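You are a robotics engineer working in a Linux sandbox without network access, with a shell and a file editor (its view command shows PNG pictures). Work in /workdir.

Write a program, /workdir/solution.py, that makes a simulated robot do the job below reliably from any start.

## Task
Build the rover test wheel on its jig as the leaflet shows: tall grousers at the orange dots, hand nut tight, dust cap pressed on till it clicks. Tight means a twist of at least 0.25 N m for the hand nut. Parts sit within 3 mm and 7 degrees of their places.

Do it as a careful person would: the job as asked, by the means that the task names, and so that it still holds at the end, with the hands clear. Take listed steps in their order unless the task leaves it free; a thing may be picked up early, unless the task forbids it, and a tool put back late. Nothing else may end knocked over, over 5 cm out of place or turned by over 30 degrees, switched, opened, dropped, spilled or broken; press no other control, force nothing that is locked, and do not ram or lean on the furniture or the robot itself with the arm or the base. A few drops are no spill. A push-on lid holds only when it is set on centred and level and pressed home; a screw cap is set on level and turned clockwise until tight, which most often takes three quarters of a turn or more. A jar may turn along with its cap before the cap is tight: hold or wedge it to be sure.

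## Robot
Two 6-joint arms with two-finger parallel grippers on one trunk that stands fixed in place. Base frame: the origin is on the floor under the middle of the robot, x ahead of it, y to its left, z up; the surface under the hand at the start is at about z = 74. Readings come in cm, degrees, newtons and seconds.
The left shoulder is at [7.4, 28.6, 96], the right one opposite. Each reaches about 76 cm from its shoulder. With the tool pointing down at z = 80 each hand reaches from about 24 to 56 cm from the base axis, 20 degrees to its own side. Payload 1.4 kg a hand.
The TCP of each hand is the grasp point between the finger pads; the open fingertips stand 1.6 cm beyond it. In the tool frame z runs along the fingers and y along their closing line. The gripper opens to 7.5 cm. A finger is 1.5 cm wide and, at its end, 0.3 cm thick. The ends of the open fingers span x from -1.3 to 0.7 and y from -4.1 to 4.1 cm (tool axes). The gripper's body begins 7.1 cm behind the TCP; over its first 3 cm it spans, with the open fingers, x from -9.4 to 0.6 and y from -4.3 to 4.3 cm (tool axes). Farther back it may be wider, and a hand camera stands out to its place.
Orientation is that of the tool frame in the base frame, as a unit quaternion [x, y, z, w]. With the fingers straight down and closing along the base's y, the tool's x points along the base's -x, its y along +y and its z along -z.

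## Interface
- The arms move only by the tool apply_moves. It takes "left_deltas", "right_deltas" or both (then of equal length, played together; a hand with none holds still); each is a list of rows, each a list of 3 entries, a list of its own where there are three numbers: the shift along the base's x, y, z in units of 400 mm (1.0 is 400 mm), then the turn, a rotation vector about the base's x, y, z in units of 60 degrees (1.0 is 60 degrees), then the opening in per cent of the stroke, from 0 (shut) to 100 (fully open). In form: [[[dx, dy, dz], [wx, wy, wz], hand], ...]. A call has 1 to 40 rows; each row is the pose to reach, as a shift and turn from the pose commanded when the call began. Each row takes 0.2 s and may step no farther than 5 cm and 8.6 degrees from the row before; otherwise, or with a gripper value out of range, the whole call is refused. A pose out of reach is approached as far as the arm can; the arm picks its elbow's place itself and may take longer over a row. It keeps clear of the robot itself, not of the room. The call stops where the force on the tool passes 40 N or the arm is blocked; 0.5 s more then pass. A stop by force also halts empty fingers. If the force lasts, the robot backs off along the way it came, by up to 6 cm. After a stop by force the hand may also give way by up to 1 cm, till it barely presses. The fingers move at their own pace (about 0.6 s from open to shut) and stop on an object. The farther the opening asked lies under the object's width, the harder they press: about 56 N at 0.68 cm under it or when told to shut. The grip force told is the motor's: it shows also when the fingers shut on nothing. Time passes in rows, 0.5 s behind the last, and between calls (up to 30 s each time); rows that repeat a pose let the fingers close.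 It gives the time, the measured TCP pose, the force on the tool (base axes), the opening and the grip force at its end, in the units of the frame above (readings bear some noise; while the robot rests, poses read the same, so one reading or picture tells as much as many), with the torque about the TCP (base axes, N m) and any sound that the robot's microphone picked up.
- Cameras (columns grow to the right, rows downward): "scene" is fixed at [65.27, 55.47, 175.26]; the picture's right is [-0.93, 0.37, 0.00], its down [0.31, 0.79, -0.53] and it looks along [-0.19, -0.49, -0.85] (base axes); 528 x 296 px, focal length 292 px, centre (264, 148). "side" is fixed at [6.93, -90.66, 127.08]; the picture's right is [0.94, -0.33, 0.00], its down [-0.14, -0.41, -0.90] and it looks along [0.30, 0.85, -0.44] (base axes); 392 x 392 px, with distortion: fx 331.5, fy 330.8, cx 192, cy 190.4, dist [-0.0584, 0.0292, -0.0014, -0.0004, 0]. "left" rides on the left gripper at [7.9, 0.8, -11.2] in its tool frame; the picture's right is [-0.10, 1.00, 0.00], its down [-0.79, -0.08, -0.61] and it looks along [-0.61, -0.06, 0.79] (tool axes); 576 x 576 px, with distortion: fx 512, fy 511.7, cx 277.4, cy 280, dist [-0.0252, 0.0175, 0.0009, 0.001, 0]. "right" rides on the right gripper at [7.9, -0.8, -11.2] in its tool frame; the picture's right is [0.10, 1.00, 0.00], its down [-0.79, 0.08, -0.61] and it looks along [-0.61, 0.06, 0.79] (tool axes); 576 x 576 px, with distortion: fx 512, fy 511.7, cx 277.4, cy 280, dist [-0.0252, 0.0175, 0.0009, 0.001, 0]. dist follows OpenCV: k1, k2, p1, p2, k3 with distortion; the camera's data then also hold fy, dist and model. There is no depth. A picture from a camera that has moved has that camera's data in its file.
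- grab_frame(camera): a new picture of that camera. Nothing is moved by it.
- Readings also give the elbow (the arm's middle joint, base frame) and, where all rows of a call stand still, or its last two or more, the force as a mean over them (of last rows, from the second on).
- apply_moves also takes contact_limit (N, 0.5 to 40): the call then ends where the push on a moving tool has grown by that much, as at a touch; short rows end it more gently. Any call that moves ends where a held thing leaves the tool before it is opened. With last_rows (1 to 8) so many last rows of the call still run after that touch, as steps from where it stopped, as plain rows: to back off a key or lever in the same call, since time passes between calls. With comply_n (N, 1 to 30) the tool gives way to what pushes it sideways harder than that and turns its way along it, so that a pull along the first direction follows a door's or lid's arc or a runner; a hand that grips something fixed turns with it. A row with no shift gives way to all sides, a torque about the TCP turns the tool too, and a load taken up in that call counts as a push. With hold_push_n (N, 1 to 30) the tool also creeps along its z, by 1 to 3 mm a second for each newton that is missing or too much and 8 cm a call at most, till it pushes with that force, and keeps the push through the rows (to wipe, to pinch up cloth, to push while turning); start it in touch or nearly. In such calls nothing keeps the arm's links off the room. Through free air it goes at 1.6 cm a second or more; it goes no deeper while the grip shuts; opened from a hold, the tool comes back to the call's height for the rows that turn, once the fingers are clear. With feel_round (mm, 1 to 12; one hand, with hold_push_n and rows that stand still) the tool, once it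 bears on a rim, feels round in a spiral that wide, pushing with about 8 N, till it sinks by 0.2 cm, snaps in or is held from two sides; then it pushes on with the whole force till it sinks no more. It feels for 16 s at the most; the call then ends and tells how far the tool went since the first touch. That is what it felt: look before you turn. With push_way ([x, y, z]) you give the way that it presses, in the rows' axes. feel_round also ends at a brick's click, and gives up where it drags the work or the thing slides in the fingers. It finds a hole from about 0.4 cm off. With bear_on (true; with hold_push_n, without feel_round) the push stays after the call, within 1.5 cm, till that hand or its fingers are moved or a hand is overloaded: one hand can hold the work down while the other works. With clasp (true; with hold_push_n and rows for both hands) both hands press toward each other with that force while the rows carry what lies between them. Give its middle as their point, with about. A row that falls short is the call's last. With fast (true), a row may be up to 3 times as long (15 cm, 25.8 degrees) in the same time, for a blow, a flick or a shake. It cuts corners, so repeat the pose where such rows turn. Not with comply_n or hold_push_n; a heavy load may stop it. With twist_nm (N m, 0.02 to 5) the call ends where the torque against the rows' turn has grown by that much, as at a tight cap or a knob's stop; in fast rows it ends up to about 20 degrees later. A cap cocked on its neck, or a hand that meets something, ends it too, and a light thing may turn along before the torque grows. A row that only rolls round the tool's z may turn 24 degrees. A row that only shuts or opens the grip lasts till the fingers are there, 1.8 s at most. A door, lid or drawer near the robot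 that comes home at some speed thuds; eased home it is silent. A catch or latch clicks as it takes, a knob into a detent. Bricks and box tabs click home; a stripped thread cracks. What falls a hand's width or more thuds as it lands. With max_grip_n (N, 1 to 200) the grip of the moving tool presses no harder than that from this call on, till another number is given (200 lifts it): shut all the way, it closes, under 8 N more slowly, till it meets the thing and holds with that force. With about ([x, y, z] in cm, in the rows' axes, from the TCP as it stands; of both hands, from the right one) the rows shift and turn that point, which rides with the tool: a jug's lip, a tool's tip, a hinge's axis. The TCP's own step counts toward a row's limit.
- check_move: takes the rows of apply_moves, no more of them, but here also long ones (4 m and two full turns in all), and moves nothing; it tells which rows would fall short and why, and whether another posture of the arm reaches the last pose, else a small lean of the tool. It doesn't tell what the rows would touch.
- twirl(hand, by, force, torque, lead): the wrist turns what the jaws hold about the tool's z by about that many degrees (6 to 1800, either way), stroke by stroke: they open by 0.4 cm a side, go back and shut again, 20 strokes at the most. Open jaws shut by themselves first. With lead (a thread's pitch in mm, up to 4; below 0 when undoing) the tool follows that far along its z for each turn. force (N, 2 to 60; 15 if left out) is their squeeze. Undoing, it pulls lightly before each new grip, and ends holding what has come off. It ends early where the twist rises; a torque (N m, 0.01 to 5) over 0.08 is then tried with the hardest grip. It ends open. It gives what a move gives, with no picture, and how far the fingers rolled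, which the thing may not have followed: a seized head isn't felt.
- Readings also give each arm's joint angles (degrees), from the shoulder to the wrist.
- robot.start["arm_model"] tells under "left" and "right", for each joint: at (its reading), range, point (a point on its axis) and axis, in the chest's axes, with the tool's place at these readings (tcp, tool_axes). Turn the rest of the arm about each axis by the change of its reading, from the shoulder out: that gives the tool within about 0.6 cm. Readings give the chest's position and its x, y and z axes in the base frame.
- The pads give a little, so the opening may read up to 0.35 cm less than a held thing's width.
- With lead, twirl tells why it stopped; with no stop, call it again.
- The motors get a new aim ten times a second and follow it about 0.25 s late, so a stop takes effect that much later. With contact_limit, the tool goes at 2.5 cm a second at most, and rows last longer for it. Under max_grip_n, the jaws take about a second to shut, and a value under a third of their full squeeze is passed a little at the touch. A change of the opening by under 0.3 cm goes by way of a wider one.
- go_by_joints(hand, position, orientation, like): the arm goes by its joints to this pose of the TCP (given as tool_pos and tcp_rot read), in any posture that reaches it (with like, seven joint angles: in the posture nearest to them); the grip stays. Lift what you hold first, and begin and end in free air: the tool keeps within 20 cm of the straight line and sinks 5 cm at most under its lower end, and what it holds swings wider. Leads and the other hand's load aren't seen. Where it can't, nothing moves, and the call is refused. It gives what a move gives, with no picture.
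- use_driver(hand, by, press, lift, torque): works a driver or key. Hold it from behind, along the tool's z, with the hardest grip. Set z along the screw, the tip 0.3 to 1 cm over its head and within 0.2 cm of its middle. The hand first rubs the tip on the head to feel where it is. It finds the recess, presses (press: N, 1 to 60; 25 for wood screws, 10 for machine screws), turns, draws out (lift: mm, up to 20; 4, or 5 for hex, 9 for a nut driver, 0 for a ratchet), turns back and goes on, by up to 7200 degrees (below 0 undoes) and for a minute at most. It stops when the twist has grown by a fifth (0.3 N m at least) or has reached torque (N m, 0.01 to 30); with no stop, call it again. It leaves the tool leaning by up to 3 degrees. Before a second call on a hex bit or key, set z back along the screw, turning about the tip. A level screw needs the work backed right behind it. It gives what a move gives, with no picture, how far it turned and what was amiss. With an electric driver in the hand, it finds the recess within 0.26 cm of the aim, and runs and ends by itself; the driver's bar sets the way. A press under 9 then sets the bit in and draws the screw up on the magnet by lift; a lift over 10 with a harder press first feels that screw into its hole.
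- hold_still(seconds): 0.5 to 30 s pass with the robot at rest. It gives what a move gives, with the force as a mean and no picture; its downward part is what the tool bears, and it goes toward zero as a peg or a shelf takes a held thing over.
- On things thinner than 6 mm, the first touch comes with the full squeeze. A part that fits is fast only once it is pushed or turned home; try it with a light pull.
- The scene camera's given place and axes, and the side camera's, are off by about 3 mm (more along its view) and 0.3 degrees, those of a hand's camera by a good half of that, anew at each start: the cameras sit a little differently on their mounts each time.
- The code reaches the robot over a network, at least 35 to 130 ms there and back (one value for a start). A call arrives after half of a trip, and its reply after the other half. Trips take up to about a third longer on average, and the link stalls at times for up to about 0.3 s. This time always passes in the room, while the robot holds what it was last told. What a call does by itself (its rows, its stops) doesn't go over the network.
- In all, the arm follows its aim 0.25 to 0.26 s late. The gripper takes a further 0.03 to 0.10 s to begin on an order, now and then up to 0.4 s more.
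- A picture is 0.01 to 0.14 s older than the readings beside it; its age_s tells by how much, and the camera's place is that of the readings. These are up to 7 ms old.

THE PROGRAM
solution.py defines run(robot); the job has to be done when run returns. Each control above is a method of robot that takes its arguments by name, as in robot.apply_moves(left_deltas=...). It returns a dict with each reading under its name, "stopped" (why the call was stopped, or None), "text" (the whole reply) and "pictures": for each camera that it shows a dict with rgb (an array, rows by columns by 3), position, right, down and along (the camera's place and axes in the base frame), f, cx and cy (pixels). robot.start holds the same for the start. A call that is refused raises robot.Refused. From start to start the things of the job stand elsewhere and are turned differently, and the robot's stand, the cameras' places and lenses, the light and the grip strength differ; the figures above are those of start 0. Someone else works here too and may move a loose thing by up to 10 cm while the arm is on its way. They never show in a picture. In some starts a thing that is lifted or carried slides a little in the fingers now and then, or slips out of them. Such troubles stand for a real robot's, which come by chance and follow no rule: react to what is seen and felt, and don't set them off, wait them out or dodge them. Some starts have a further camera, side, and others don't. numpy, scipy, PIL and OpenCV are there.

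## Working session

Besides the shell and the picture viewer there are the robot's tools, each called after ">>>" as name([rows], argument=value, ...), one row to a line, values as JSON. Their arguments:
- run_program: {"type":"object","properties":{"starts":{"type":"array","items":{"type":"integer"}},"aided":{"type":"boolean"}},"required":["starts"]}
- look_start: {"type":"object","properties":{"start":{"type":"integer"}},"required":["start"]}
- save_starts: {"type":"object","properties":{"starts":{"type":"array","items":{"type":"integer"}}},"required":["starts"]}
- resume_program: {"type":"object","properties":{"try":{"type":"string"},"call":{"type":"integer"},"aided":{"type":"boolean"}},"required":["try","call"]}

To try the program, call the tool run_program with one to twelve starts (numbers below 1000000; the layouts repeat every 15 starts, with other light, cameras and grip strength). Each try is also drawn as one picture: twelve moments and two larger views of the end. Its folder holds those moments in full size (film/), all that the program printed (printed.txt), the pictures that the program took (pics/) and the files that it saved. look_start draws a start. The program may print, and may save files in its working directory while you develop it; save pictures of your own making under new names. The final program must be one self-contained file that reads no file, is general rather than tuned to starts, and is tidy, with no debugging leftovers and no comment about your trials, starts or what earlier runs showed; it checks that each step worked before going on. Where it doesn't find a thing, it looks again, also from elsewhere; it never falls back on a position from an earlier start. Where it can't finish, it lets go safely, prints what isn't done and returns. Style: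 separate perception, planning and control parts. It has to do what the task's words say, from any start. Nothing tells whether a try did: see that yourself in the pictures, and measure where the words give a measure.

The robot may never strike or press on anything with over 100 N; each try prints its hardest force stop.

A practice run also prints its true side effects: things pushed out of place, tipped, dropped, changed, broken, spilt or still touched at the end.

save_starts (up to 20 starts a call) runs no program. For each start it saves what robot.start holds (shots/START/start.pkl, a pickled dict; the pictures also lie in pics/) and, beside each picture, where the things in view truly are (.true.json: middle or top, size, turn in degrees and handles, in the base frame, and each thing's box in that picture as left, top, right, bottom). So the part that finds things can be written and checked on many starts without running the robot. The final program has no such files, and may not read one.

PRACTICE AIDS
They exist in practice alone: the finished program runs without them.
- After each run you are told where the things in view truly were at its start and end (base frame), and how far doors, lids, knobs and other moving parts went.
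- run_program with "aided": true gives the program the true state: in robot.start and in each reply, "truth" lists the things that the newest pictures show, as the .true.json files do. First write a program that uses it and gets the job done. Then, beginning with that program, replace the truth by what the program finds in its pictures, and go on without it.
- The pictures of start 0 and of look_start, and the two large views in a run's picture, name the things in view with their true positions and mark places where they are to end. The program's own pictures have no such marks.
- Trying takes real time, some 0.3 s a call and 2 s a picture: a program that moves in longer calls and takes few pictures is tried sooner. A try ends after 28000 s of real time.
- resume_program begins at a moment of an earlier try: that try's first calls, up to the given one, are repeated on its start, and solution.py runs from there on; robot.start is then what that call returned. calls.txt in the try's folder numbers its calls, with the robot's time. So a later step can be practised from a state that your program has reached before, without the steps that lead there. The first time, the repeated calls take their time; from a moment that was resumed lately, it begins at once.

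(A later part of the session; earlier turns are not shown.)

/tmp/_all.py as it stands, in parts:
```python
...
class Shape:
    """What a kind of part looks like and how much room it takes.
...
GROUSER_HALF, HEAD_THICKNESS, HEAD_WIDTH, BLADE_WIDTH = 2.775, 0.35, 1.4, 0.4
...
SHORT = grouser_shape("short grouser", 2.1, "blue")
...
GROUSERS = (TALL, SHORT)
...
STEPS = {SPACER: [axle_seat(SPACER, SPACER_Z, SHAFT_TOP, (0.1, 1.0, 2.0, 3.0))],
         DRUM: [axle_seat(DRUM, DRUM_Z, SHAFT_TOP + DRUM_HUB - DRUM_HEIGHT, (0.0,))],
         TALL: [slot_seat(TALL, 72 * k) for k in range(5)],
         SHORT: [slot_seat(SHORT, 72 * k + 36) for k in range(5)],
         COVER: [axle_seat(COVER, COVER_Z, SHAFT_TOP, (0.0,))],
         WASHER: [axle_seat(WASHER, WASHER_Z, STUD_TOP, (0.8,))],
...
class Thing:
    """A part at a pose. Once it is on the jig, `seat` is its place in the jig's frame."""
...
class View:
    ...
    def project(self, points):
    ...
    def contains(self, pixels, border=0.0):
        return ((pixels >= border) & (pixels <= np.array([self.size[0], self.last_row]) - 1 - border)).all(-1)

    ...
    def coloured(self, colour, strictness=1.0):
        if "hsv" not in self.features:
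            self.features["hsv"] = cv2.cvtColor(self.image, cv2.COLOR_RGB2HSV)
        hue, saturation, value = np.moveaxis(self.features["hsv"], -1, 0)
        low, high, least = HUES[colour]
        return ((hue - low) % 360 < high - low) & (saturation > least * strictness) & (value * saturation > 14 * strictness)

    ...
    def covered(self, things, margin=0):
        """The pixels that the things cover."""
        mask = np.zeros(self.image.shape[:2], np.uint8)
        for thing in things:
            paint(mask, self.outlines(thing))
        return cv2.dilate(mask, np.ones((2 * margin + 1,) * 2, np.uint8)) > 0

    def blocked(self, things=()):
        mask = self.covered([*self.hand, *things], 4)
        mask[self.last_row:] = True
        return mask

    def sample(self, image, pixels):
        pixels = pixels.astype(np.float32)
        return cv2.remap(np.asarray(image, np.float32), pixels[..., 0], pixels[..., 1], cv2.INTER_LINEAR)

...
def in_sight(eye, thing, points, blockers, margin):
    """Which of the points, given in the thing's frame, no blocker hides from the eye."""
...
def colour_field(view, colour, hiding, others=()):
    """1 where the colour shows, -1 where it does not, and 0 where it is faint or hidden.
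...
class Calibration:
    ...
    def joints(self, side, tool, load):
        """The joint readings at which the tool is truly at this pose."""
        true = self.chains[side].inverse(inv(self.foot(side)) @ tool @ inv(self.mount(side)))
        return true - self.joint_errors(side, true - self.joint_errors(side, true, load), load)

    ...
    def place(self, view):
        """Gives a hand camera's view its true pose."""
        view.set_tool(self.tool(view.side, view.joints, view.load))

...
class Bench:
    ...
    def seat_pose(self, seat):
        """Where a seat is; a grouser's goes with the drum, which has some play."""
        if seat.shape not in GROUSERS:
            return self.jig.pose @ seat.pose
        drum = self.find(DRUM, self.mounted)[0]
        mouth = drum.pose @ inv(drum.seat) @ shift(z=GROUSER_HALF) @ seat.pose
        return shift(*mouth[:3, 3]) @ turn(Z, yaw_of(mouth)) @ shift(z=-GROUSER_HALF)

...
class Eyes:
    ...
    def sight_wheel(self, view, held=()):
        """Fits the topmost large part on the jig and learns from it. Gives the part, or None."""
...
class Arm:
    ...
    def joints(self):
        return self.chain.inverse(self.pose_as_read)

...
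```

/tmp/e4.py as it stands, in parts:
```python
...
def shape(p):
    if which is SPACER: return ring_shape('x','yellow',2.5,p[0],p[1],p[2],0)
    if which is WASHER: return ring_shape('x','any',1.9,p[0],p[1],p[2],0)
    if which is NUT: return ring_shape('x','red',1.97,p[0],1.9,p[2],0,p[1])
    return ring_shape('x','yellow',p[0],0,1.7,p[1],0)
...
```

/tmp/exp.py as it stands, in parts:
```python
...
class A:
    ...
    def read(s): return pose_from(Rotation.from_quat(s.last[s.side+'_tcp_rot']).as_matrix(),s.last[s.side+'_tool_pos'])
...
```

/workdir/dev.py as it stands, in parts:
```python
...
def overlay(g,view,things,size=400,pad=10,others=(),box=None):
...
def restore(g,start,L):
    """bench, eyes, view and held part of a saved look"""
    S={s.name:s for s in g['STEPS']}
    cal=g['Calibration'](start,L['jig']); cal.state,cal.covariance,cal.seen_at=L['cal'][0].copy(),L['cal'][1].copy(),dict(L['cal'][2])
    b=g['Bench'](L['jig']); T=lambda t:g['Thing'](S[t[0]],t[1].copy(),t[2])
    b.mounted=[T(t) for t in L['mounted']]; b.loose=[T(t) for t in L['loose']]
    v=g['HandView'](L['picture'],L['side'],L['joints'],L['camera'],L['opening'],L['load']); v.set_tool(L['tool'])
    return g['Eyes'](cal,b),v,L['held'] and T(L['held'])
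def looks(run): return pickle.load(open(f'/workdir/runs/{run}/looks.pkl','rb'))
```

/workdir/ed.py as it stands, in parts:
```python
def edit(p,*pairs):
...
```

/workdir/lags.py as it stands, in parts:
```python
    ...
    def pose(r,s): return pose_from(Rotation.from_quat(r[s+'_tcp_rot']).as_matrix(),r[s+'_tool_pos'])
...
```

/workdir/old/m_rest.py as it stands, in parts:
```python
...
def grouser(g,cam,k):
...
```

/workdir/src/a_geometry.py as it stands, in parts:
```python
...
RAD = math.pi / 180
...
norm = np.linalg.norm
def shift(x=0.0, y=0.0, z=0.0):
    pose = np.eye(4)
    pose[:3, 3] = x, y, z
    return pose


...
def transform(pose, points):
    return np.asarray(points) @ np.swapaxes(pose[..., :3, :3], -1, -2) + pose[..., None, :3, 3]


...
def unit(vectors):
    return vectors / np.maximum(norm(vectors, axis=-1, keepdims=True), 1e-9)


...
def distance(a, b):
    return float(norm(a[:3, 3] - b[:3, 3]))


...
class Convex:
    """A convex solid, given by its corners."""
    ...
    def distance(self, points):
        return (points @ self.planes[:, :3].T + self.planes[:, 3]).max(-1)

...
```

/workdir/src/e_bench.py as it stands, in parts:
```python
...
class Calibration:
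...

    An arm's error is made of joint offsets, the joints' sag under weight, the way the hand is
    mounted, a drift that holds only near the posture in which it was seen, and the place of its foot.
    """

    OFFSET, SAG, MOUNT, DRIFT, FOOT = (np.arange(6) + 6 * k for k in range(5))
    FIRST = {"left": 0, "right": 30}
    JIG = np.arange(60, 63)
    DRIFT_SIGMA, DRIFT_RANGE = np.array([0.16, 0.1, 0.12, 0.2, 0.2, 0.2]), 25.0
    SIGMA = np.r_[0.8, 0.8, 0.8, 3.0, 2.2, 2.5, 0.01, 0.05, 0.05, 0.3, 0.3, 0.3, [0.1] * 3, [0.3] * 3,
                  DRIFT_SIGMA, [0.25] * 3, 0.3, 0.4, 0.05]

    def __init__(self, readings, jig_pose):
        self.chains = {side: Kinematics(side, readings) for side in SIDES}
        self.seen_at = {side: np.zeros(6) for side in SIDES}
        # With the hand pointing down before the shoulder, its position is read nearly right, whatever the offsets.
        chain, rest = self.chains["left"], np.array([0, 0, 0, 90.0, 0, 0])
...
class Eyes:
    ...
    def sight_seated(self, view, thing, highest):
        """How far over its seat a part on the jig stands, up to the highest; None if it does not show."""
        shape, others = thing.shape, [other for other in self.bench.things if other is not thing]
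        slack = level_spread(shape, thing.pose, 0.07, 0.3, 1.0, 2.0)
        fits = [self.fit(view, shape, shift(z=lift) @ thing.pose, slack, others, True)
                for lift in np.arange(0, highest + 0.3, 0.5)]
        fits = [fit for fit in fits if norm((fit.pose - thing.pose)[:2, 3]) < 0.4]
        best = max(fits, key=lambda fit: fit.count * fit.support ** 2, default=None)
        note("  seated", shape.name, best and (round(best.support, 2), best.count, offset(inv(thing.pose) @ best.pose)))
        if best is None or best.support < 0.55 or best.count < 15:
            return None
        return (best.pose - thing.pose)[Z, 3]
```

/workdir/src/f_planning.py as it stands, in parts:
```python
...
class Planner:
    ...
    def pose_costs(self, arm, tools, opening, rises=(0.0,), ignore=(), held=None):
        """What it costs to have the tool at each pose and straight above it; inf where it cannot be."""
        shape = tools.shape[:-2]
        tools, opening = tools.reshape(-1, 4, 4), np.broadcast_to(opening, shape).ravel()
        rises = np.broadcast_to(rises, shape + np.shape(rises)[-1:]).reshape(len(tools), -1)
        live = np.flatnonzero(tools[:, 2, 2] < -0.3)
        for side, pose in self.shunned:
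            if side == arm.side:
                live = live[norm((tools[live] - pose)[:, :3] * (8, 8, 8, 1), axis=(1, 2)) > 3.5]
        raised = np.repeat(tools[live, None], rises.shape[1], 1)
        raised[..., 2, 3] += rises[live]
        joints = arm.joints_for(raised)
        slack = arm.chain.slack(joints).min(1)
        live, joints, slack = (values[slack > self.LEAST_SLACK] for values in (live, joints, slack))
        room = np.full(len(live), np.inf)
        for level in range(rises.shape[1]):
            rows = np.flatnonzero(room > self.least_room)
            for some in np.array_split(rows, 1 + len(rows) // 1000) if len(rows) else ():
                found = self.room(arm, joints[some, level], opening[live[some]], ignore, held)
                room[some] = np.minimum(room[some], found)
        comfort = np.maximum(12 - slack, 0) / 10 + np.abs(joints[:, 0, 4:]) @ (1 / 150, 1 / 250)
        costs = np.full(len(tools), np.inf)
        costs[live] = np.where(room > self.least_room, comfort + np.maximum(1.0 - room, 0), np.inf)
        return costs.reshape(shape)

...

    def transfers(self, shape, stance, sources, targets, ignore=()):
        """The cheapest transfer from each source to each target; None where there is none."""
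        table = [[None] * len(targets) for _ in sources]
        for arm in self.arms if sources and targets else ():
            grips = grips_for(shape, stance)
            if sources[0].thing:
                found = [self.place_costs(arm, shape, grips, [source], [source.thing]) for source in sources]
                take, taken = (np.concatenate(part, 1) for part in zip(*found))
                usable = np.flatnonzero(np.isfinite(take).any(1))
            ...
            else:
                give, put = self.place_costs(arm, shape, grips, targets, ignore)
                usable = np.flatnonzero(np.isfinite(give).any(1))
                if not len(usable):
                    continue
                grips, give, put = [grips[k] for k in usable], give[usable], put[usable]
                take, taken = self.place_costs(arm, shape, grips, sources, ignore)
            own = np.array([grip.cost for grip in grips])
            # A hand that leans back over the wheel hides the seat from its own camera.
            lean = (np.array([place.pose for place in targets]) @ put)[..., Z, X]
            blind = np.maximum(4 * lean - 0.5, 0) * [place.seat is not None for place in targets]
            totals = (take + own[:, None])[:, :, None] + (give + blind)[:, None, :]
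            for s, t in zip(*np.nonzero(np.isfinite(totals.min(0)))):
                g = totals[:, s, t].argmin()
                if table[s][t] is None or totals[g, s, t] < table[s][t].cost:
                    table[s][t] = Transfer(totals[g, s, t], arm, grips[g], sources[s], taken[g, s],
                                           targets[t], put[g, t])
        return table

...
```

```bash
cd /workdir; cat src/c_parts.py | sed -n 1,260p
```

```text
# ======================================================================================
# Models: the parts
# ======================================================================================

TABLE_Z, MAT_Z = 74.0, 75.0


class Shape:
    """What a kind of part looks like and how much room it takes.

    Each edge is a pair: the picture feature that is higher on the edge's left, and points
    along the edge. A small part is also known by its outline, in its colour if it has one.
    """

    def __init__(self, name, solids, edges=(), outline=None, period=0.0, lying=(), weight=0.0, bore=None):
        self.name, self.solids, self.edges = name, solids, list(edges)
        self.outline, self.colour = outline, None if outline == "any" else outline
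        self.period, self.weight, self.bore = period, weight, bore
        self.corners = np.vstack([solid.corners for solid in solids])
        self.low, self.high = self.corners.min(0), self.corners.max(0)
        self.middle = (self.low + self.high) / 2
        self.radius = norm(self.corners - self.middle, axis=1).max()
        if period == 360:
            self.symmetries = turn(X, [0, 180])
        else:
            self.symmetries = turn(Z, np.arange(0, 360, period or 15))
        self.stances = [shift(z=-transform(pose, self.corners)[:, 2].min()) @ pose
                        for pose in (np.eye(4), *lying)]

    def stance_of(self, pose):
        """The number of the stance that is nearest to the pose."""
        ups = (pose @ self.symmetries)[:, 2, :3]
        return int(np.argmax([(ups @ stance[2, :3]).max() for stance in self.stances]))

    def turned_like(self, pose, like):
        """Of the poses in which the part looks as it does at this one, the nearest to another."""
        if not self.period:
            return pose @ turn(Z, yaw_of(inv(pose) @ like))
        return max(pose @ self.symmetries, key=lambda twin: np.trace(like[:3, :3].T @ twin[:3, :3]))

    def distance(self, points):
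        return np.min([solid.distance(points) for solid in self.solids], axis=0)

    def hides(self, points, eye, margin):
        return np.any([solid.hides(points, eye, margin) for solid in self.solids], axis=0)


def pentagon_edges(apothem, z, count):
    half = apothem * math.tan(36 * RAD)
    return around(5, line((apothem, -half, z), (apothem, half, z), count))


def pentagon(apothem, z):
    return apothem / math.cos(36 * RAD), z


def hole(edge):
    return edge * (1, 1, 1, -1, -1, -1)


def hoop(inner, outer, low, high, count):
    sector = Convex([(r * math.cos(a), r * math.sin(a), z) for r in (inner, outer)
                     for a in (0, 2 * math.pi / count) for z in (low, high)])
    return [sector.moved(turn(Z, 360 * k / count)) for k in range(count)]


def spokes(half_width, low, high, first):
    spoke = box((2.0, 7.7), (-half_width, half_width), (low, high))
    return [spoke.moved(turn(Z, first + 72 * k)) for k in range(5)]


def spoke_edges(half_width, z, first):
    sides = np.vstack([line((2.7, -half_width, z), (6.9, -half_width, z), 9),
                       line((6.9, half_width, z), (2.7, half_width, z), 9)])
    return around(5, moved_edge(turn(Z, first), sides))


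DISC_TOP, COLLAR_TOP, SHAFT_TOP, STUD_TOP = 1.2, 4.0, 9.96, 13.8
DRUM_HEIGHT, DRUM_HUB = 6.0, 3.0
GROUSER_HALF, HEAD_THICKNESS, HEAD_WIDTH, BLADE_WIDTH = 2.775, 0.35, 1.4, 0.4


def jig_shape():
    rim, apothem, shoulder = 8.0, 1.39, SHAFT_TOP - 0.39
    corner = pentagon(apothem, 0)[0] * np.array([math.cos(36 * RAD), math.sin(36 * RAD)])
    solids = [prism([(rim, 0), (rim, DISC_TOP)], 48), prism([(2.5, DISC_TOP), (2.5, COLLAR_TOP)]),
              prism([pentagon(apothem, COLLAR_TOP), pentagon(apothem, shoulder), pentagon(1.23, SHAFT_TOP)], 5),
              prism([(0.5, SHAFT_TOP), (0.5, STUD_TOP)], 12)]
    edges = [("any", arc(rim, DISC_TOP, 90)),
             ("bright", around(5, moved_edge(shift(x=6.2), arc(0.495, DISC_TOP + 0.24, 10)))),
             ("bright", arc(2.5, COLLAR_TOP, 40)),
             ("any", around(5, line((*corner, COLLAR_TOP), (*corner, shoulder), 8))),
             ("any", pentagon_edges(1.23, SHAFT_TOP, 5)), ("any", arc(0.4, STUD_TOP, 10))]
    return Shape("jig", solids, edges, period=72)


def holders_shape():
    """The row of slotted blocks on the mat, in the jig's frame."""
    near, far, half, z = -16.6, -14.4, 1.1, 1.37
    side = [(far, half), (near, half), (near, 0.3), (-15.3, 0.3), (-15.3, 0.8), (-14.7, 0.8)]
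    top = side + [(x, -y) for x, y in side[::-1]]
    foot = [((far, half), (near, half)), ((near, half), (near, 0.3))]
    foot += [((a[0], -a[1]), (b[0], -b[1])) for a, b in foot]
    edge = np.vstack([line((*a, level), (*b, level), round(2.4 * math.dist(a, b)))
                      for level, pairs in ((z, zip(top, top[1:] + top[:1])), (0, foot)) for a, b in pairs])
    places = [shift(y=sign * (10 + 5.5 * k)) for sign in (1, -1) for k in range(5)]
    return Shape("holders", [box((near, far), (-half, half), (0, z)).moved(place) for place in places],
                 [("any", np.vstack([moved_edge(place, edge) for place in places]))])


def drum_shape():
    outer, inner, z = 8.73, 7.6, DRUM_HEIGHT
    slot = [(outer, -0.25), (8.4, -0.25), (8.4, -0.75), (7.9, -0.75), (7.9, 0.75), (8.4, 0.75), (8.4, 0.25),
            (outer, 0.25)]
    slot_edges = [line((*a, z), (*b, z), n) for a, b, n in zip(slot, slot[1:], (1, 2, 2, 6, 2, 2, 1))]
    necks = [line((outer, -0.25, 0.6), (outer, -0.25, z), 5), line((outer, 0.25, z), (outer, 0.25, 0.6), 5)]
    solids = (hoop(inner + 0.1, outer, 0, z, 20) + spokes(0.7, z - 1, z, 0)
              + [prism([(2.48, z - DRUM_HUB), (2.48, z)])])
    edges = [("bright", around(10, *slot_edges, arc(outer, z, 10, 4, 32))), ("bright", spoke_edges(0.7, z, 0)),
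             ("bright", around(5, arc(2.48, z, 3, 25, 47), line((-inner, -1, z), (-inner, 1, z), 5))),
             ("bright", hole(pentagon_edges(1.43, z, 5))), ("any", around(10, *necks)),
             ("warm", around(5, moved_edge(shift(x=6.8), arc(0.51, z, 12))))]
    return Shape("wheel drum", solids, edges, period=72, weight=0.43)


def cover_shape():
    solids = hoop(7.55, 9.0, 0, 0.4, 20) + spokes(0.58, 0, 0.4, 36) + [prism([(2.38, 0), (2.38, 1.6)])]
    edges = [("any", arc(9.0, 0.4, 100)), ("any", around(5, arc(7.5, 0.4, 12, 26, -26))),
             ("any", spoke_edges(0.58, 0.4, 36)), ("any", arc(2.38, 1.6, 30)),
             ("any", hole(pentagon_edges(1.435, 1.6, 5)))]
    return Shape("wheel cover", solids, edges, period=72, weight=0.07)


def grouser_shape(name, length, colour):
    """A T-section: the back of its head is the plane x = 0, and its blade points along x."""
    def bar(back, front, width):
        ends = ((GROUSER_HALF, 0.1), (GROUSER_HALF - 0.16, 0.0))
        return Convex([(x, y * (width / 2 - cut), sign * z) for z, cut in ends for sign in (1, -1)
                       for x in (back + cut, front - cut) for y in (1, -1)])

    lean = math.degrees(math.atan2((HEAD_WIDTH - BLADE_WIDTH) / 2, length - HEAD_THICKNESS))
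    solids = [bar(0, HEAD_THICKNESS, HEAD_WIDTH), bar(0.1, length, BLADE_WIDTH)]
    return Shape(name, solids, outline=colour, period=360, weight=0.01,
                 lying=(turn(Y, -90), turn(Y, lean) @ turn(X, 90)))


def ring_shape(name, outline, radius, bore, height, chamfer, weight, boss=0.0):
    """A turned part with chamfered rims. Up to the height of its boss it is only half as wide."""
    solids = [prism([(radius - chamfer, boss), (radius, boss + chamfer),
                     (radius, height - chamfer), (radius - chamfer, height)], 40)]
    solids += [prism([(radius / 2, 0), (radius / 2, boss)], 12)] if boss else []
    edges = [("any", arc(radius - chamfer, height, round(24 * radius)))]
    edges += [("bright", hole(arc(bore, height, round(16 + 12 * bore))))] if bore else []
    return Shape(name, solids, edges, outline, weight=weight, bore=polygon(bore, height, 24) if bore else None)


def cap_shape():
    """A short tube under a shallow dome."""
    radius, eaves = 1.0, 1.4
    solids = [prism([(radius - 0.03, 0), (radius, 0.03), (radius, eaves), (0.8, 1.57), (0.48, 1.7)], 40)]
    return Shape("dust cap", solids, [("any", arc(radius, eaves, 30))], "yellow", weight=0.005)


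JIG, HOLDERS, DRUM, COVER = jig_shape(), holders_shape(), drum_shape(), cover_shape()
TALL = grouser_shape("tall grouser", 3.0, "orange")
SHORT = grouser_shape("short grouser", 2.1, "blue")
SPACER = ring_shape("hub spacer", "yellow", 2.47, 1.815, 1.6, 0.03, 0.05)
WASHER = ring_shape("washer", "any", 1.9, 0.68, 0.6, 0.045, 0.03)
NUT = ring_shape("hand nut", "red", 1.97, 0.53, 1.9, 0.035, 0.03, boss=0.55)
CAP = cap_shape()
GROUSERS = (TALL, SHORT)
WASHER_POST = 1.0

# Heights of the parts' feet over the jig's foot when the wheel is built.
SPACER_Z = COLLAR_TOP
DRUM_Z = SPACER_Z + SPACER.high[Z] + DRUM_HUB - DRUM_HEIGHT
COVER_Z = DRUM_Z + DRUM_HEIGHT
WASHER_Z = COVER_Z + COVER.high[Z]
NUT_Z = WASHER_Z + WASHER.high[Z]
CAP_Z = STUD_TOP - 0.9
THREAD_LENGTH, THREAD_PITCH = 0.85, 0.15
# A part that is measured to stand less than this over its seat is home.
SEATED = 0.35


def fingertips_shape():
    """The ends of the open fingers, in the tool frame, with the edges that the hand's camera sees."""
    y = STROKE / 2
    outline = [(0.7, y + 0.66, -1.25), (0.7, y + 0.24, 1.5), (0.55, y + 0.22, 1.66), (0.55, y + 0.02, 1.66),
               (-0.5, y, 1.66), (-1.85, y, 0.06), (-2.95, y, -1.25)]
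    edge = np.vstack([line(a, b, n) for a, b, n in zip(outline, outline[1:], (20, 0, 5, 8, 10, 8))])
    edges = [("dark", edge), ("dark", hole(edge * (1, -1, 1, 1, -1, 1)))]
    return Shape("fingertips", [box((-1, 0), (-1, 1), (-6, -5))], edges)


FINGERTIPS = fingertips_shape()
FINGERS = {sign: Shape("finger", solids) for sign, solids in FINGER_SOLIDS.items()}


class Seat:
    """A part's place in the jig's frame, and the way there from above.

    Over that place, `entry` is the height at which the part meets its guide, `clear` the height at
    which it may move sideways, and `drops` are the heights at which it may be let go. `play` is how
    far off it may be aimed.
    """

    def __init__(self, shape, pose, entry, clear, drops, play):
        self.shape, self.pose, self.play = shape, pose, play
        self.entry, self.clear, self.drops = entry, clear, drops


def axle_seat(shape, foot, entry, drops):
    return Seat(shape, shift(z=foot), entry - foot, STUD_TOP + 0.7 - foot, drops, 0.08 if entry == STUD_TOP else 0.2)


def slot_seat(shape, angle):
    pose = turn(Z, angle) @ shift(7.975, 0, DRUM_Z + 0.4 + GROUSER_HALF)
    return Seat(shape, pose, DRUM_HEIGHT - 0.4, DRUM_HEIGHT + 0.3, (2.4,), 0.08)


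# The leaflet's steps. The drum's orange dots are on its spokes, which lie at multiples of 72 degrees.
STEPS = {SPACER: [axle_seat(SPACER, SPACER_Z, SHAFT_TOP, (0.1, 1.0, 2.0, 3.0))],
         DRUM: [axle_seat(DRUM, DRUM_Z, SHAFT_TOP + DRUM_HUB - DRUM_HEIGHT, (0.0,))],
         TALL: [slot_seat(TALL, 72 * k) for k in range(5)],
         SHORT: [slot_seat(SHORT, 72 * k + 36) for k in range(5)],
         COVER: [axle_seat(COVER, COVER_Z, SHAFT_TOP, (0.0,))],
         WASHER: [axle_seat(WASHER, WASHER_Z, STUD_TOP, (0.8,))],
         NUT: [axle_seat(NUT, NUT_Z, STUD_TOP, (THREAD_LENGTH + 0.2,))],
         CAP: [axle_seat(CAP, CAP_Z, STUD_TOP, (0.2,))]}


class Thing:
    """A part at a pose. Once it is on the jig, `seat` is its place in the jig's frame."""

    def __init__(self, shape, pose, seat=None):
        self.shape, self.pose, self.seat = shape, pose, seat

    @property
    def middle(self):
        return transform(self.pose, [self.shape.middle])[0]

    def resembles(self, other):
        """Whether the other is a part of the same shape at about the same pose."""
        if other.shape is not self.shape or norm(other.middle - self.middle) > 2:
            return False
        return norm(offset(inv(other.pose) @ self.shape.turned_like(self.pose, other.pose))[3:]) < 12
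```

```bash
cd /workdir; cat ed.py; cat > t9.py <<'EOF'
import dev,sys,glob,warnings,collections
warnings.simplefilter('ignore')
exec(compile(''.join(open(f).read() for f in sorted(glob.glob('/tmp/src_020/*.py'))),'old','exec')); note=lambda *a:None
def protrusion(view, thing, highest):
    field, options = colour_field(view, thing.shape.colour, ()), []
    ends = [solid.corners[solid.corners[:, Z] > 0] for solid in thing.shape.solids]
    shifts = np.array(list(itertools.product(range(-4, 5, 2), repeat=2)))
    for lift in np.arange(0, highest, 0.6):
        stub = Shape("stub", [Convex(np.vstack([end, end + (0, 0, lift)])) for end in ends])
        pixels = np.argwhere(view.covered([Thing(stub, thing.pose)])[::2, ::2])[:, ::-1] * 2
        if len(pixels) > 12:
            score = view.sample(field, pixels + shifts[:, None]).sum(1).max()
            options.append((score, score / len(pixels), lift))
    return max(options, default=(0, 0, 0))
C=collections.Counter()
for run in sys.argv[1:]:
    st,L=dev.looks(run)
    for l in L:
        if l['held'] or not any(t[0]=='wheel drum' for t in l['mounted']) or any(t[0]=='wheel cover' for t in l['mounted']): continue
        eyes,v,held=dev.restore(globals(),st,l)
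        if np.linalg.norm((v.tool-eyes.bench.jig.pose)[:2,3])>16: continue
        if not eyes.sight_wheel(v): continue
        for sh in GROUSERS:
            for s in STEPS[sh]:
                t=Thing(sh,eyes.bench.seat_pose(s)); there=any(m.shape is sh and distance(m.pose,t.pose)<1 for m in eyes.bench.mounted)
                top=v.project(transform(t.pose,[(0.2,0,GROUSER_HALF)]))
                if not v.contains(top,8).all() or v.blocked()[int(top[0,1]),int(top[0,0])]: continue
                sc,share,lift=protrusion(v,t,5.6)
                C[sh.name,there,(round(lift,1) if share>0.2 else None)]+=1
                if there and (share<=0.2 or lift) or (not there and share>0.2): print(run,l['k'],sh.name,there,round(sc),round(share,2),lift,top.round())
for k in sorted(C,key=str): print(k,C[k])
EOF
python t9.py 020_start17 020_start26 2>&1 | tail -60
```

```text
def edit(p,*pairs):
    p='/workdir/src/'+[f for f in sorted(__import__('os').listdir('/workdir/src')) if f.startswith(p)][0]
    s=open(p).read()
    for a,b in pairs:
        if isinstance(a,tuple): i=s.index(a[0]); j=s.index(a[1],i) if a[1] else len(s); s=s[:i]+b+s[j:]; continue
        assert s.count(a)==1,(p,a,s.count(a))
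        s=s.replace(a,b)
    open(p,'w').write(s)
020_start17 220 tall grouser True -51 -0.86 0.0 [[257. 310.]]
020_start17 222 tall grouser True 257 0.52 0.6 [[131. 159.]]
020_start17 278 short grouser True -20 -0.26 0.0 [[263. 181.]]
020_start17 278 short grouser True -40 -0.68 0.0 [[ 79. 176.]]
020_start17 280 short grouser True -22 -0.28 0.0 [[260. 180.]]
020_start17 280 short grouser True -34 -0.58 0.0 [[ 75. 177.]]
020_start17 282 short grouser True -17 -0.21 0.0 [[262. 174.]]
020_start17 282 short grouser True -36 -0.6 0.0 [[ 77. 171.]]
020_start17 286 tall grouser True 83 0.46 0.6 [[358. 237.]]
020_start17 286 tall grouser True 179 0.78 0.6 [[273. 124.]]
020_start17 286 tall grouser True 161 0.68 0.6 [[109. 164.]]
020_start26 318 short grouser True 6 0.05 0.0 [[279. 219.]]
020_start26 320 tall grouser True 16 0.19 0.0 [[413. 146.]]
020_start26 320 short grouser True 3 0.03 0.0 [[323. 135.]]
020_start26 322 short grouser True -6 -0.08 0.0 [[289. 174.]]
020_start26 324 tall grouser True 152 0.64 0.6 [[413. 163.]]
020_start26 324 tall grouser True 145 0.63 0.6 [[246. 127.]]
020_start26 324 short grouser True 142 0.2 4.8 [[342. 120.]]
020_start26 324 short grouser True 80 0.5 0.6 [[181. 179.]]
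020_start26 324 short grouser False 13 0.3 0.0 [[336. 307.]]
020_start26 470 tall grouser True -88 -0.97 0.0 [[ 27. 272.]]
('short grouser', False, None) 53
('short grouser', False, np.float64(0.0)) 1
('short grouser', True, None) 9
('short grouser', True, np.float64(0.0)) 25
('short grouser', True, np.float64(0.6)) 1
('short grouser', True, np.float64(4.8)) 1
('tall grouser', False, None) 13
('tall grouser', True, None) 3
('tall grouser', True, np.float64(0.0)) 61
('tall grouser', True, np.float64(0.6)) 6
```

```bash
cd /workdir; cat > t10.py <<'EOF'
import dev,sys,glob,warnings,collections
warnings.simplefilter('ignore')
exec(compile(''.join(open(f).read() for f in sorted(glob.glob('/tmp/src_020/*.py'))),'old','exec')); note=lambda *a:None
ims=[]
for run,k,c in (('020_start17',278,(270,181)),('020_start17',282,(270,174)),('020_start26',318,(279,219)),('020_start26',322,(289,174))):
    st,L=dev.looks(run); l=[l for l in L if l['k']==k][0]
    eyes,v,held=dev.restore(globals(),st,l); eyes.sight_wheel(v)
    things=[Thing(SHORT,eyes.bench.seat_pose(s)) for s in STEPS[SHORT]]
    a=dev.overlay(globals(),v,things+[eyes.bench.landmark],size=360,box=(*c,40),others=[eyes.bench.landmark][:0])
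    f=colour_field(v,'blue',()); x,y=c
    b=cv2.resize(np.uint8(127+127*f[y-40:y+40,x-40:x+40]),(360,360),interpolation=0)
    ims.append(np.vstack([a,np.dstack([b]*3)]))
cv2.imwrite('/tmp/o.png',np.hstack(ims))
EOF
python t10.py
```

```text
(no output)
```

View /tmp/o.png

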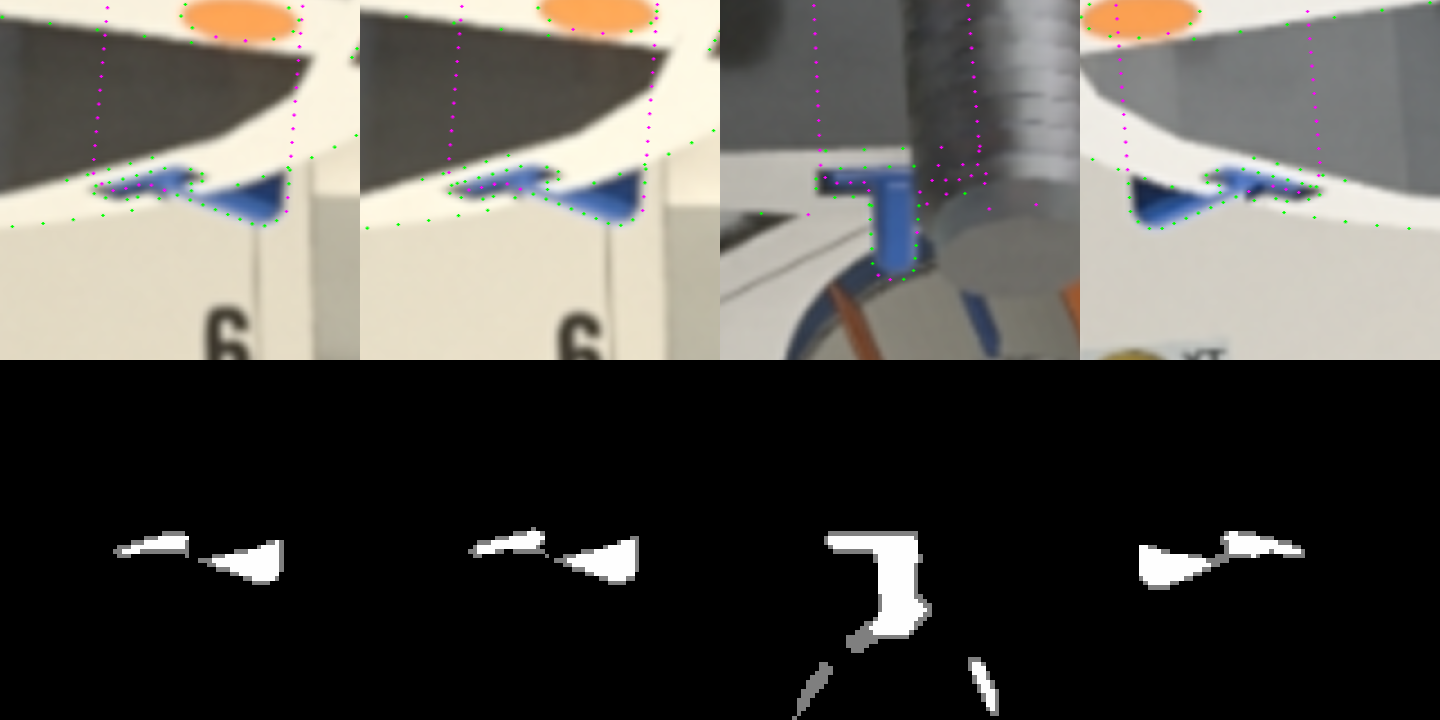

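```bash
cd /workdir; python - <<'EOF'
s=open('t9.py').read()
i=s.index('def protrusion'); j=s.index('C=collections')
s=s[:i]+'''def flush(view, thing, blockers):
    length = thing.shape.high[X]
    top = np.vstack([np.linspace((0.17, -0.55, 0), (0.17, 0.55, 0), 8), np.linspace((0.8, 0, 0), (length - 0.2, 0, 0), 8)])
    colour, shares = cv2.dilate(np.uint8(view.coloured(thing.shape.colour)), np.ones((3, 3), np.uint8)), []
    for z in (GROUSER_HALF - 0.05, GROUSER_HALF + 0.6):
        points = top + (0, 0, z)
        pixels = view.project(transform(thing.pose, points))
        shown = view.contains(pixels) & in_sight(view.pose[:3, 3], thing, points, [*view.hand, *blockers], 0.05)
        shares.append(view.sample(colour, pixels[None, shown]).mean() if shown.sum() >= 8 else np.nan)
    return shares
'''+s[j:]
i=s.index('                sc,share,lift'); j=s.index('for k in sorted')
s=s[:i]+'''                a,b=flush(v,t,[eyes.bench.jig]); ok=a>0.7 and b<0.6
                C[sh.name,there,bool(ok)]+=1
                if ok!=there or l['k'] in (278,280,282,318,320,322) and there: print(run,l['k'],sh.name,there,round(a,2),round(b,2),top.round())
                if there:
                    for d in (0.8,2.0):
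                        a,b=flush(v,Thing(sh,shift(z=-d)@t.pose),[eyes.bench.jig]); C['low',d,bool(a>0.7 and b<0.6)]+=1
'''+s[j:]
open('t9.py','w').write(s)
EOF
python t9.py 020_start17 020_start26 2>&1 | tail -70
```

```text
020_start17 183 tall grouser True nan 0.33 [[283.  50.]]
020_start17 220 tall grouser True nan nan [[257. 310.]]
020_start17 278 tall grouser True 0.62 0.01 [[179. 188.]]
020_start17 278 tall grouser True 0.99 0.0 [[318. 148.]]
020_start17 278 short grouser True 0.62 0.0 [[263. 181.]]
020_start17 278 short grouser True 0.97 0.0 [[304.  82.]]
020_start17 278 short grouser True 0.64 0.0 [[ 79. 176.]]
020_start17 280 tall grouser True 0.71 0.0 [[175. 188.]]
020_start17 280 tall grouser True 1.0 0.0 [[315. 147.]]
020_start17 280 short grouser True 0.65 0.0 [[260. 180.]]
020_start17 280 short grouser True 0.98 0.0 [[301.  80.]]
020_start17 280 short grouser True 0.64 0.0 [[ 75. 177.]]
020_start17 282 tall grouser True 0.72 0.05 [[177. 182.]]
020_start17 282 tall grouser True 1.0 0.0 [[318. 139.]]
020_start17 282 short grouser True 0.71 0.0 [[262. 174.]]
020_start17 282 short grouser True 0.98 0.0 [[304.  70.]]
020_start17 282 short grouser True 0.64 0.0 [[ 77. 171.]]
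020_start17 286 tall grouser True 1.0 0.62 [[266. 311.]]
020_start26 189 tall grouser True nan 0.25 [[258.  56.]]
020_start26 193 tall grouser True 0.66 0.11 [[123. 217.]]
020_start26 229 tall grouser True 1.0 0.6 [[534. 247.]]
020_start26 318 tall grouser True 1.0 nan [[408. 193.]]
020_start26 318 tall grouser True 1.0 0.38 [[150. 201.]]
020_start26 318 short grouser True 1.0 0.25 [[ 21. 128.]]
020_start26 318 short grouser True 1.0 0.25 [[279. 219.]]
020_start26 320 tall grouser True 0.65 0.05 [[413. 146.]]
020_start26 320 tall grouser True 1.0 0.13 [[265.  94.]]
020_start26 320 short grouser True 1.0 0.0 [[281.  10.]]
020_start26 320 short grouser True 1.0 0.0 [[323. 135.]]
020_start26 322 tall grouser True 0.67 0.06 [[377. 181.]]
020_start26 322 tall grouser True 0.99 0.1 [[228. 141.]]
020_start26 322 short grouser True 0.97 0.0 [[231.  72.]]
020_start26 322 short grouser True 0.94 0.0 [[289. 174.]]
020_start26 324 tall grouser True 1.0 0.65 [[269. 311.]]
020_start26 324 short grouser False 0.99 0.42 [[336. 307.]]
020_start26 470 tall grouser True nan nan [[ 27. 272.]]
('low', 0.8, False) 102
('low', 0.8, True) 4
('low', 2.0, False) 106
('short grouser', False, False) 53
('short grouser', False, True) 1
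('short grouser', True, False) 5
('short grouser', True, True) 31
('tall grouser', False, False) 13
('tall grouser', True, False) 12
('tall grouser', True, True) 58
```

```bash
cd /workdir; python - <<'EOF'
from ed import edit
edit('e',
("np.array([0.16, 0.1, 0.12, 0.2, 0.2, 0.2]), 25.0","np.array([0.12, 0.08, 0.09, 0.15, 0.15, 0.15]), 25.0"),
("""        if best is None or best.support < 0.55 or best.count < 15:
            return None
        return (best.pose - thing.pose)[Z, 3]
""","""        if best is None or best.support < 0.55 or best.count < 15:
            return 0.0 if shape in GROUSERS and self.is_flush(view, thing) else None
        return (best.pose - thing.pose)[Z, 3]

    def is_flush(self, view, grouser):
        \"\"\"Whether a grouser's colour shows in the mouth of its slot, and not above it.\"\"\"
        end = np.vstack([np.linspace((0.17, -0.55, 0), (0.17, 0.55, 0), 8),
                         np.linspace((0.8, 0, 0), (grouser.shape.high[X] - 0.2, 0, 0), 8)])
        colour, shares = cv2.dilate(np.uint8(view.coloured(grouser.shape.colour)), np.ones((3, 3), np.uint8)), []
        for z in (GROUSER_HALF - 0.05, GROUSER_HALF + 0.6):
            points = end + (0, 0, z)
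            pixels = view.project(transform(grouser.pose, points))
            shown = view.contains(pixels) & in_sight(view.pose[:3, 3], grouser, points, [*view.hand, self.bench.jig], 0.05)
            if shown.sum() < 8:
                return False
            shares.append(view.sample(colour, pixels[None, shown]).mean())
        return shares[0] > 0.55 > shares[1]
"""))
edit('f',
("""        comfort = np.maximum(12 - slack, 0) / 10 + np.abs(joints[:, 0, 4:]) @ (1 / 150, 1 / 250)
""","""        stretch = np.maximum(-30 - joints[:, 0, 2], 0)
        comfort = np.maximum(12 - slack, 0) / 10 + stretch / 15 + np.abs(joints[:, 0, 4:]) @ (1 / 150, 1 / 250)
"""),
(("            # A hand that leans back over","            totals = (take"),"""            blind = self.blindness(arm, shape, targets, put)
"""),
("""    def transfers(self, shape""","""    def blindness(self, arm, shape, places, tools):
        \"\"\"The cost of a poor view of the seats: a hand that leans back hides them, and a low camera misjudges depth.\"\"\"
        poses = np.array([place.pose for place in places])
        tools = poses @ tools
        sight = unit((tools @ arm.camera)[..., :3, 3] - transform(poses, [shape.middle])[:, 0])
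        costs = np.maximum(4 * tools[..., Z, X] - 0.5, 0) + np.maximum(25 - np.arcsin(sight[..., Z]) / RAD, 0) / 8
        return costs * [place.seat is not None for place in places]

    def transfers(self, shape"""))
EOF
cat dry.py; cat dry2.py; (time python dry2.py) 2>&1 | tail -20
```

```text
# plan-only dry run on true layouts
import dev,sys,time
dev.load_dev(globals())
NAMES={'hub spacer':SPACER,'wheel drum':DRUM,'tall grouser':TALL,'short grouser':SHORT,'wheel cover':COVER,'thick washer':WASHER,'hand nut':NUT,'dust cap':CAP}
def true_things(s):
    L=[]
    for t in dev.truth(s):
        sh=NAMES.get(t['name'])
        if not sh: continue
        c=np.array(t['centre']); yaw=t['yaw']+(18 if sh is DRUM else 90 if sh is COVER else 0); st=0
        if sh in GROUSERS and c[2]<76: st=2 if c[2]<74.8 else 1
        if st==1: yaw+=90
        P=turn(Z,yaw)@sh.stances[st]; m=transform(P,[sh.middle])[0]
        floor=76 if sh is WASHER else 74 if t['foot_top_z'][0]<74.5 else 75
        L.append(Thing(sh,shift(c[0]-m[0],c[1]-m[1],floor)@P))
    return L
def make(s):
    job=Job(dev.Fake(globals(),dev.start(s)))
    w=[t for t in dev.truth(s) if t['name']=='thick washer'][0]['centre']
    job.calibration.state[Calibration.JIG]=w[0]-7.5,w[1]+18.5,0; job.eyes.reseat()
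    job.bench.loose=true_things(s); return job
if __name__=='__main__':
  for s in map(int,sys.argv[1:]):
    job=make(s); out=[]; t0=time.process_time()
    for shape in STEPS:
        n=0
        while job.empty[shape]:
            m=job.planner.next_transfer(job.empty[shape])
            if m is None: out.append('FAIL'); job.empty[shape].pop(); continue
            job.bench.loose.remove(m.source.thing); tool=m.target.pose@m.put
            out.append('%s%s%s:%.1f/%.0f'%(m.arm.side[0].upper(),shape.name.split()[0][0]+shape.name.split()[-1][:2],'' if m.target.seat else '*',m.cost,math.degrees(math.asin(tool[2,0]))))
            if m.target.seat:
                seat=m.target.seat; job.bench.mounted.append(Thing(shape,job.bench.jig.pose@seat.pose,seat.pose)); job.empty[shape].remove(seat)
            else: job.bench.loose.append(Thing(shape,tool@inv(m.grip.pose)))
            n+=1
            if n>15: out.append('LOOP'); break
    print(s,job.bench.jig.pose[:2,3],'%.0fs'%(time.process_time()-t0),' '.join(out),flush=True)
import sys
sys.argv=['x']; exec(open('/workdir/dry.py').read().split("if __name__")[0])
ECHO=False; note=lambda *a:print(*a) if 'TROUBLE' in str(a[0]) else None
Eyes.sight_kind=lambda s,v,shape,near=None: s.bench.find(shape)
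Eyes.sight_held=lambda *a:True; Eyes.sight_wheel=lambda *a:True; Eyes.sight_holders=lambda *a:None; Eyes.sight_seated=lambda *a:0.0
so=Arm.set_opening
W=[0]
def set_opening(s,o,**k): so(s,o or W[0],**k)
Arm.set_opening=set_opening
pk=Job.pick
def pick(s,m): W[0]=m.grip.width; pk(s,m)
Job.pick=pick
fo=Arm.follow; N=[0]
def follow(s,rows,opening=None,trust=1.0,**k):
    if 'twist_nm' in k:
        N[0]+=1
        if N[0]%6==0: fo(s,rows[:3]); raise Stopped('twist')
    fo(s,rows,opening,trust,**k)
Arm.follow=follow
Arm.twist=lambda s,p: (N.append(0),0.1 if N[0]%6 else .1*(len(N)%12))[1]
pr=Arm.press; S=[0]
Arm.press=lambda s,f:(pr(s,f),f>10 and s.link.sounds.append("snap"))[0]
for s in (0,1):
    job=make(s); t0=time.process_time()
    try:
        job.survey=lambda *a,**k:None; job.build(); job.withdraw(); print(job.report())
    except Trouble as e: print(e)
    print(s,job.link.robot.t,time.process_time()-t0)
The wheel is built: the hand nut bore 0.60 N m and the dust cap clicked.
0 459.4000000000004 15.308450972000001
The wheel is built: the hand nut bore 0.60 N m and the dust cap clicked.
1 514.2000000000003 13.186496628

real	0m27.404s
user	0m29.318s
sys	0m0.132s
```

```bash
cd /workdir; (python dry.py 0 1 2 3 4 5 6 7 > /tmp/d1.txt 2>&1 &) ; python dry.py 8 9 10 11 12 13 14 > /tmp/d2.txt 2>&1; sleep 15; cat /tmp/d1.txt /tmp/d2.txt
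```

```text
0 [45.5 -1.8] 4s Lhsp:1.2/-30 Lwdr:0.1/-23 Ltgr:0.9/-15 Rtgr:1.0/-15 Ltgr:1.0/-15 Ltgr:1.0/-0 Ltgr:1.9/-38 Rsgr:0.9/-23 Lsgr:0.9/-38 Rsgr:1.0/-15 Rsgr:1.1/-23 Rsgr:1.6/-30 Rwco:0.7/-23 Rwwa:0.7/-23 Rhnu:0.1/-23 Rdca:0.6/-23
1 [55.5  8.2] 4s Lhsp:1.4/-38 Lwdr:0.3/-23 Ltgr:0.8/-23 Ltgr:1.1/-15 Ltgr:1.5/-23 Ltgr:2.9/-45 Ltgr:3.5/-45 Lsgr:0.9/-30 Lsgr:1.0/-15 Rsgr:1.6/-38 Lsgr:2.4/-45 Rsgr*:1.2/-19 Rsgr*:1.5/-60 Lsgr:2.2/-45 Rwco:2.2/-45 Rwwa:2.6/-45 Rhnu:2.2/-45 Ldca:0.7/-30
2 [55.5 -6.8] 2s Lhsp:2.7/-45 Lwdr:0.8/-38 Rtgr:0.7/-30 Rtgr:0.9/-23 Ltgr:1.1/-38 Ltgr:1.5/-38 Rtgr:2.6/-45 Rsgr:0.8/-23 Rsgr:0.8/-15 Rsgr:1.3/-38 Rsgr:2.0/-45 Rsgr:2.1/-45 Rwco:0.8/-30 Rwwa:0.8/-30 Rhnu:0.2/-30 Ldca:2.8/-45
3 [45.5 -6.8] 13s Rhsp:1.1/-30 Lwdr:0.3/-23 Rtgr:0.5/-15 Ltgr:0.6/-23 Rtgr:0.9/-8 Ltgr:1.1/-8 Rtgr:1.3/-30 Rsgr:0.9/-8 Rsgr:1.0/-0 Rsgr:1.1/-23 Rsgr*:2.2/19 Lsgr*:1.3/55 Lsgr:0.9/-23 Rsgr*:2.1/14 Lsgr*:1.3/45 Lsgr:1.4/-38 Rwco:0.6/-23 Rwwa:0.7/-23 Rhnu:0.1/-23 Rdca:0.5/-30
4 [45.5 -1.8] 3s Lhsp:1.2/-30 Lwdr:0.1/-23 Rtgr:1.0/-15 Rtgr:1.1/-38 Ltgr:0.9/-15 Ltgr:1.3/-0 Ltgr:2.1/-38 Lsgr:0.8/-30 Rsgr:0.8/-8 Rsgr:0.9/-8 Lsgr:1.1/-8 Rsgr:1.1/-23 Rwco:0.6/-23 Rwwa:0.7/-23 Rhnu:0.2/-23 Ldca:0.5/-23
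5 [50.5 -1.8] 3s Lhsp:1.5/-30 Lwdr:0.2/-23 Ltgr:0.5/-23 Ltgr:0.8/-15 Rtgr:0.8/-23 Ltgr:1.0/-23 Ltgr*:1.6/-65 Rtgr:2.5/-38 Rsgr:0.7/-30 Lsgr:0.9/-38 Rsgr:1.0/-15 Rsgr:1.1/-15 Rsgr:1.4/-38 Rwco:0.6/-23 Rwwa:0.8/-30 Rhnu:0.2/-30 Rdca:0.6/-30
6 [45.5  3.2] 3s Lhsp:1.5/-23 Lwdr:0.2/-23 Rtgr:0.7/-23 Ltgr:0.8/-15 Ltgr:0.9/-15 Ltgr:1.1/-0 Ltgr:1.5/-30 Rsgr:0.7/-15 Lsgr:0.8/-23 Lsgr:0.9/-15 Rsgr:1.0/-30 Rsgr:1.0/-15 Rwco:0.7/-23 Rwwa:0.8/-30 Rhnu:0.1/-23 Ldca:0.6/-23
7 [50.5  8.2] 4s Lhsp:1.2/-30 Lwdr:0.3/-23 Ltgr:0.7/-23 Ltgr:0.8/-8 Ltgr:1.1/-15 Rtgr:1.2/-38 Ltgr:1.7/-38 Rsgr:0.9/-30 Lsgr:1.0/-15 Lsgr:1.2/-38 Rsgr:1.4/-30 Lsgr*:1.5/-0 Lsgr*:1.4/45 Lsgr:1.1/-38 Rwco:1.2/-38 Rwwa:1.5/-38 Lhnu:0.3/-30 Ldca:0.5/-23
8 [45.5 -1.8] 7s Rhsp:1.2/-30 Lwdr:0.1/-23 Rtgr:0.5/-23 Ltgr:0.6/-23 Ltgr:1.1/-15 Ltgr:1.2/7 Rtgr*:1.7/15 Rtgr*:1.4/50 Rtgr:1.3/-30 Rsgr:0.7/-23 Rsgr:0.9/-15 Rsgr:1.1/-0 Rsgr:1.2/-23 Rsgr:3.0/-30 Rwco:0.6/-23 Rwwa:0.7/-23 Rhnu:0.1/-23 Ldca:0.5/-23
9 [50.5  8.2] 3s Lhsp:1.2/-30 Lwdr:0.2/-23 Ltgr:0.7/-23 Ltgr:1.1/-30 Ltgr:1.2/-15 Ltgr:1.3/-38 Ltgr:2.2/-38 Rsgr:1.0/-30 Lsgr:1.0/-8 Lsgr:1.0/-23 Lsgr:1.1/-30 Rsgr*:1.6/10 Rsgr*:1.5/-60 Lsgr:1.1/-38 Rwco:1.3/-38 Rwwa:1.5/-38 Rhnu:0.8/-38 Ldca:0.5/-23
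10 [50.5 -6.8] 2s Lhsp:1.9/-30 Lwdr:0.2/-30 Rtgr:0.4/-23 Ltgr:0.7/-23 Ltgr:1.0/-30 Ltgr:1.0/-30 Rtgr:1.6/-38 Rsgr:0.8/-30 Rsgr:0.9/-15 Rsgr:0.9/-23 Rsgr:1.1/-15 Lsgr*:1.0/55 Lsgr:1.6/-38 Rwco:0.6/-23 Rwwa:0.7/-23 Rhnu:1.3/-38 Ldca:1.3/-38
11 [55.5  3.2] 2s Lhsp:1.2/-30 Lwdr:0.3/-23 Rtgr:0.7/-38 Ltgr:0.7/-30 Ltgr:0.7/-23 Ltgr:1.1/-15 Ltgr:3.4/-45 Lsgr:0.8/-38 Lsgr:0.9/-23 Lsgr:0.9/-23 Lsgr:2.0/-45 Lsgr:2.8/-45 Rwco:1.2/-38 Rwwa:1.6/-38 Rhnu:1.1/-38 Ldca:1.0/-30
12 [50.5  3.2] 3s Lhsp:2.2/-38 Lwdr:0.3/-23 Ltgr:0.5/-23 Rtgr:0.7/-30 Ltgr:0.8/-15 Ltgr:1.3/-0 Ltgr:1.7/-38 Lsgr:0.8/-30 Lsgr:0.9/-15 Lsgr:1.0/-23 Rsgr:1.6/-38 Rsgr*:0.9/-0 Lsgr:0.9/-38 Rwco:0.8/-30 Rwwa:0.8/-30 Rhnu:0.3/-30 Ldca:0.5/-30
13 [50.5 -1.8] 6s Lhsp:1.2/-30 Lwdr:0.3/-23 Ltgr:0.5/-23 Ltgr:0.8/-15 Ltgr:1.0/-23 Rtgr:2.0/-38 Ltgr:3.1/-45 Rsgr:1.0/-15 Rsgr:1.1/-38 Lsgr:1.1/-15 Rsgr:1.2/-8 Rsgr*:0.8/5 Lsgr*:0.9/50 Lsgr:0.8/-38 Rwco:0.6/-23 Rwwa:0.8/-30 Rhnu:0.2/-30 Ldca:0.5/-30
14 [45.5 13.2] 4s Lhsp:1.2/-30 Lwdr:0.2/-23 Ltgr:0.7/-15 Rtgr:0.8/-30 Ltgr:0.9/-15 Ltgr:1.0/-15 Ltgr:1.5/-23 Lsgr:0.6/-23 Lsgr:0.8/-15 Lsgr:0.8/-15 Lsgr:1.1/-8 Lsgr:1.4/-38 Rwco:1.4/-38 Rwwa:1.5/-38 Lhnu:0.2/-23 Ldca:0.5/-23
```

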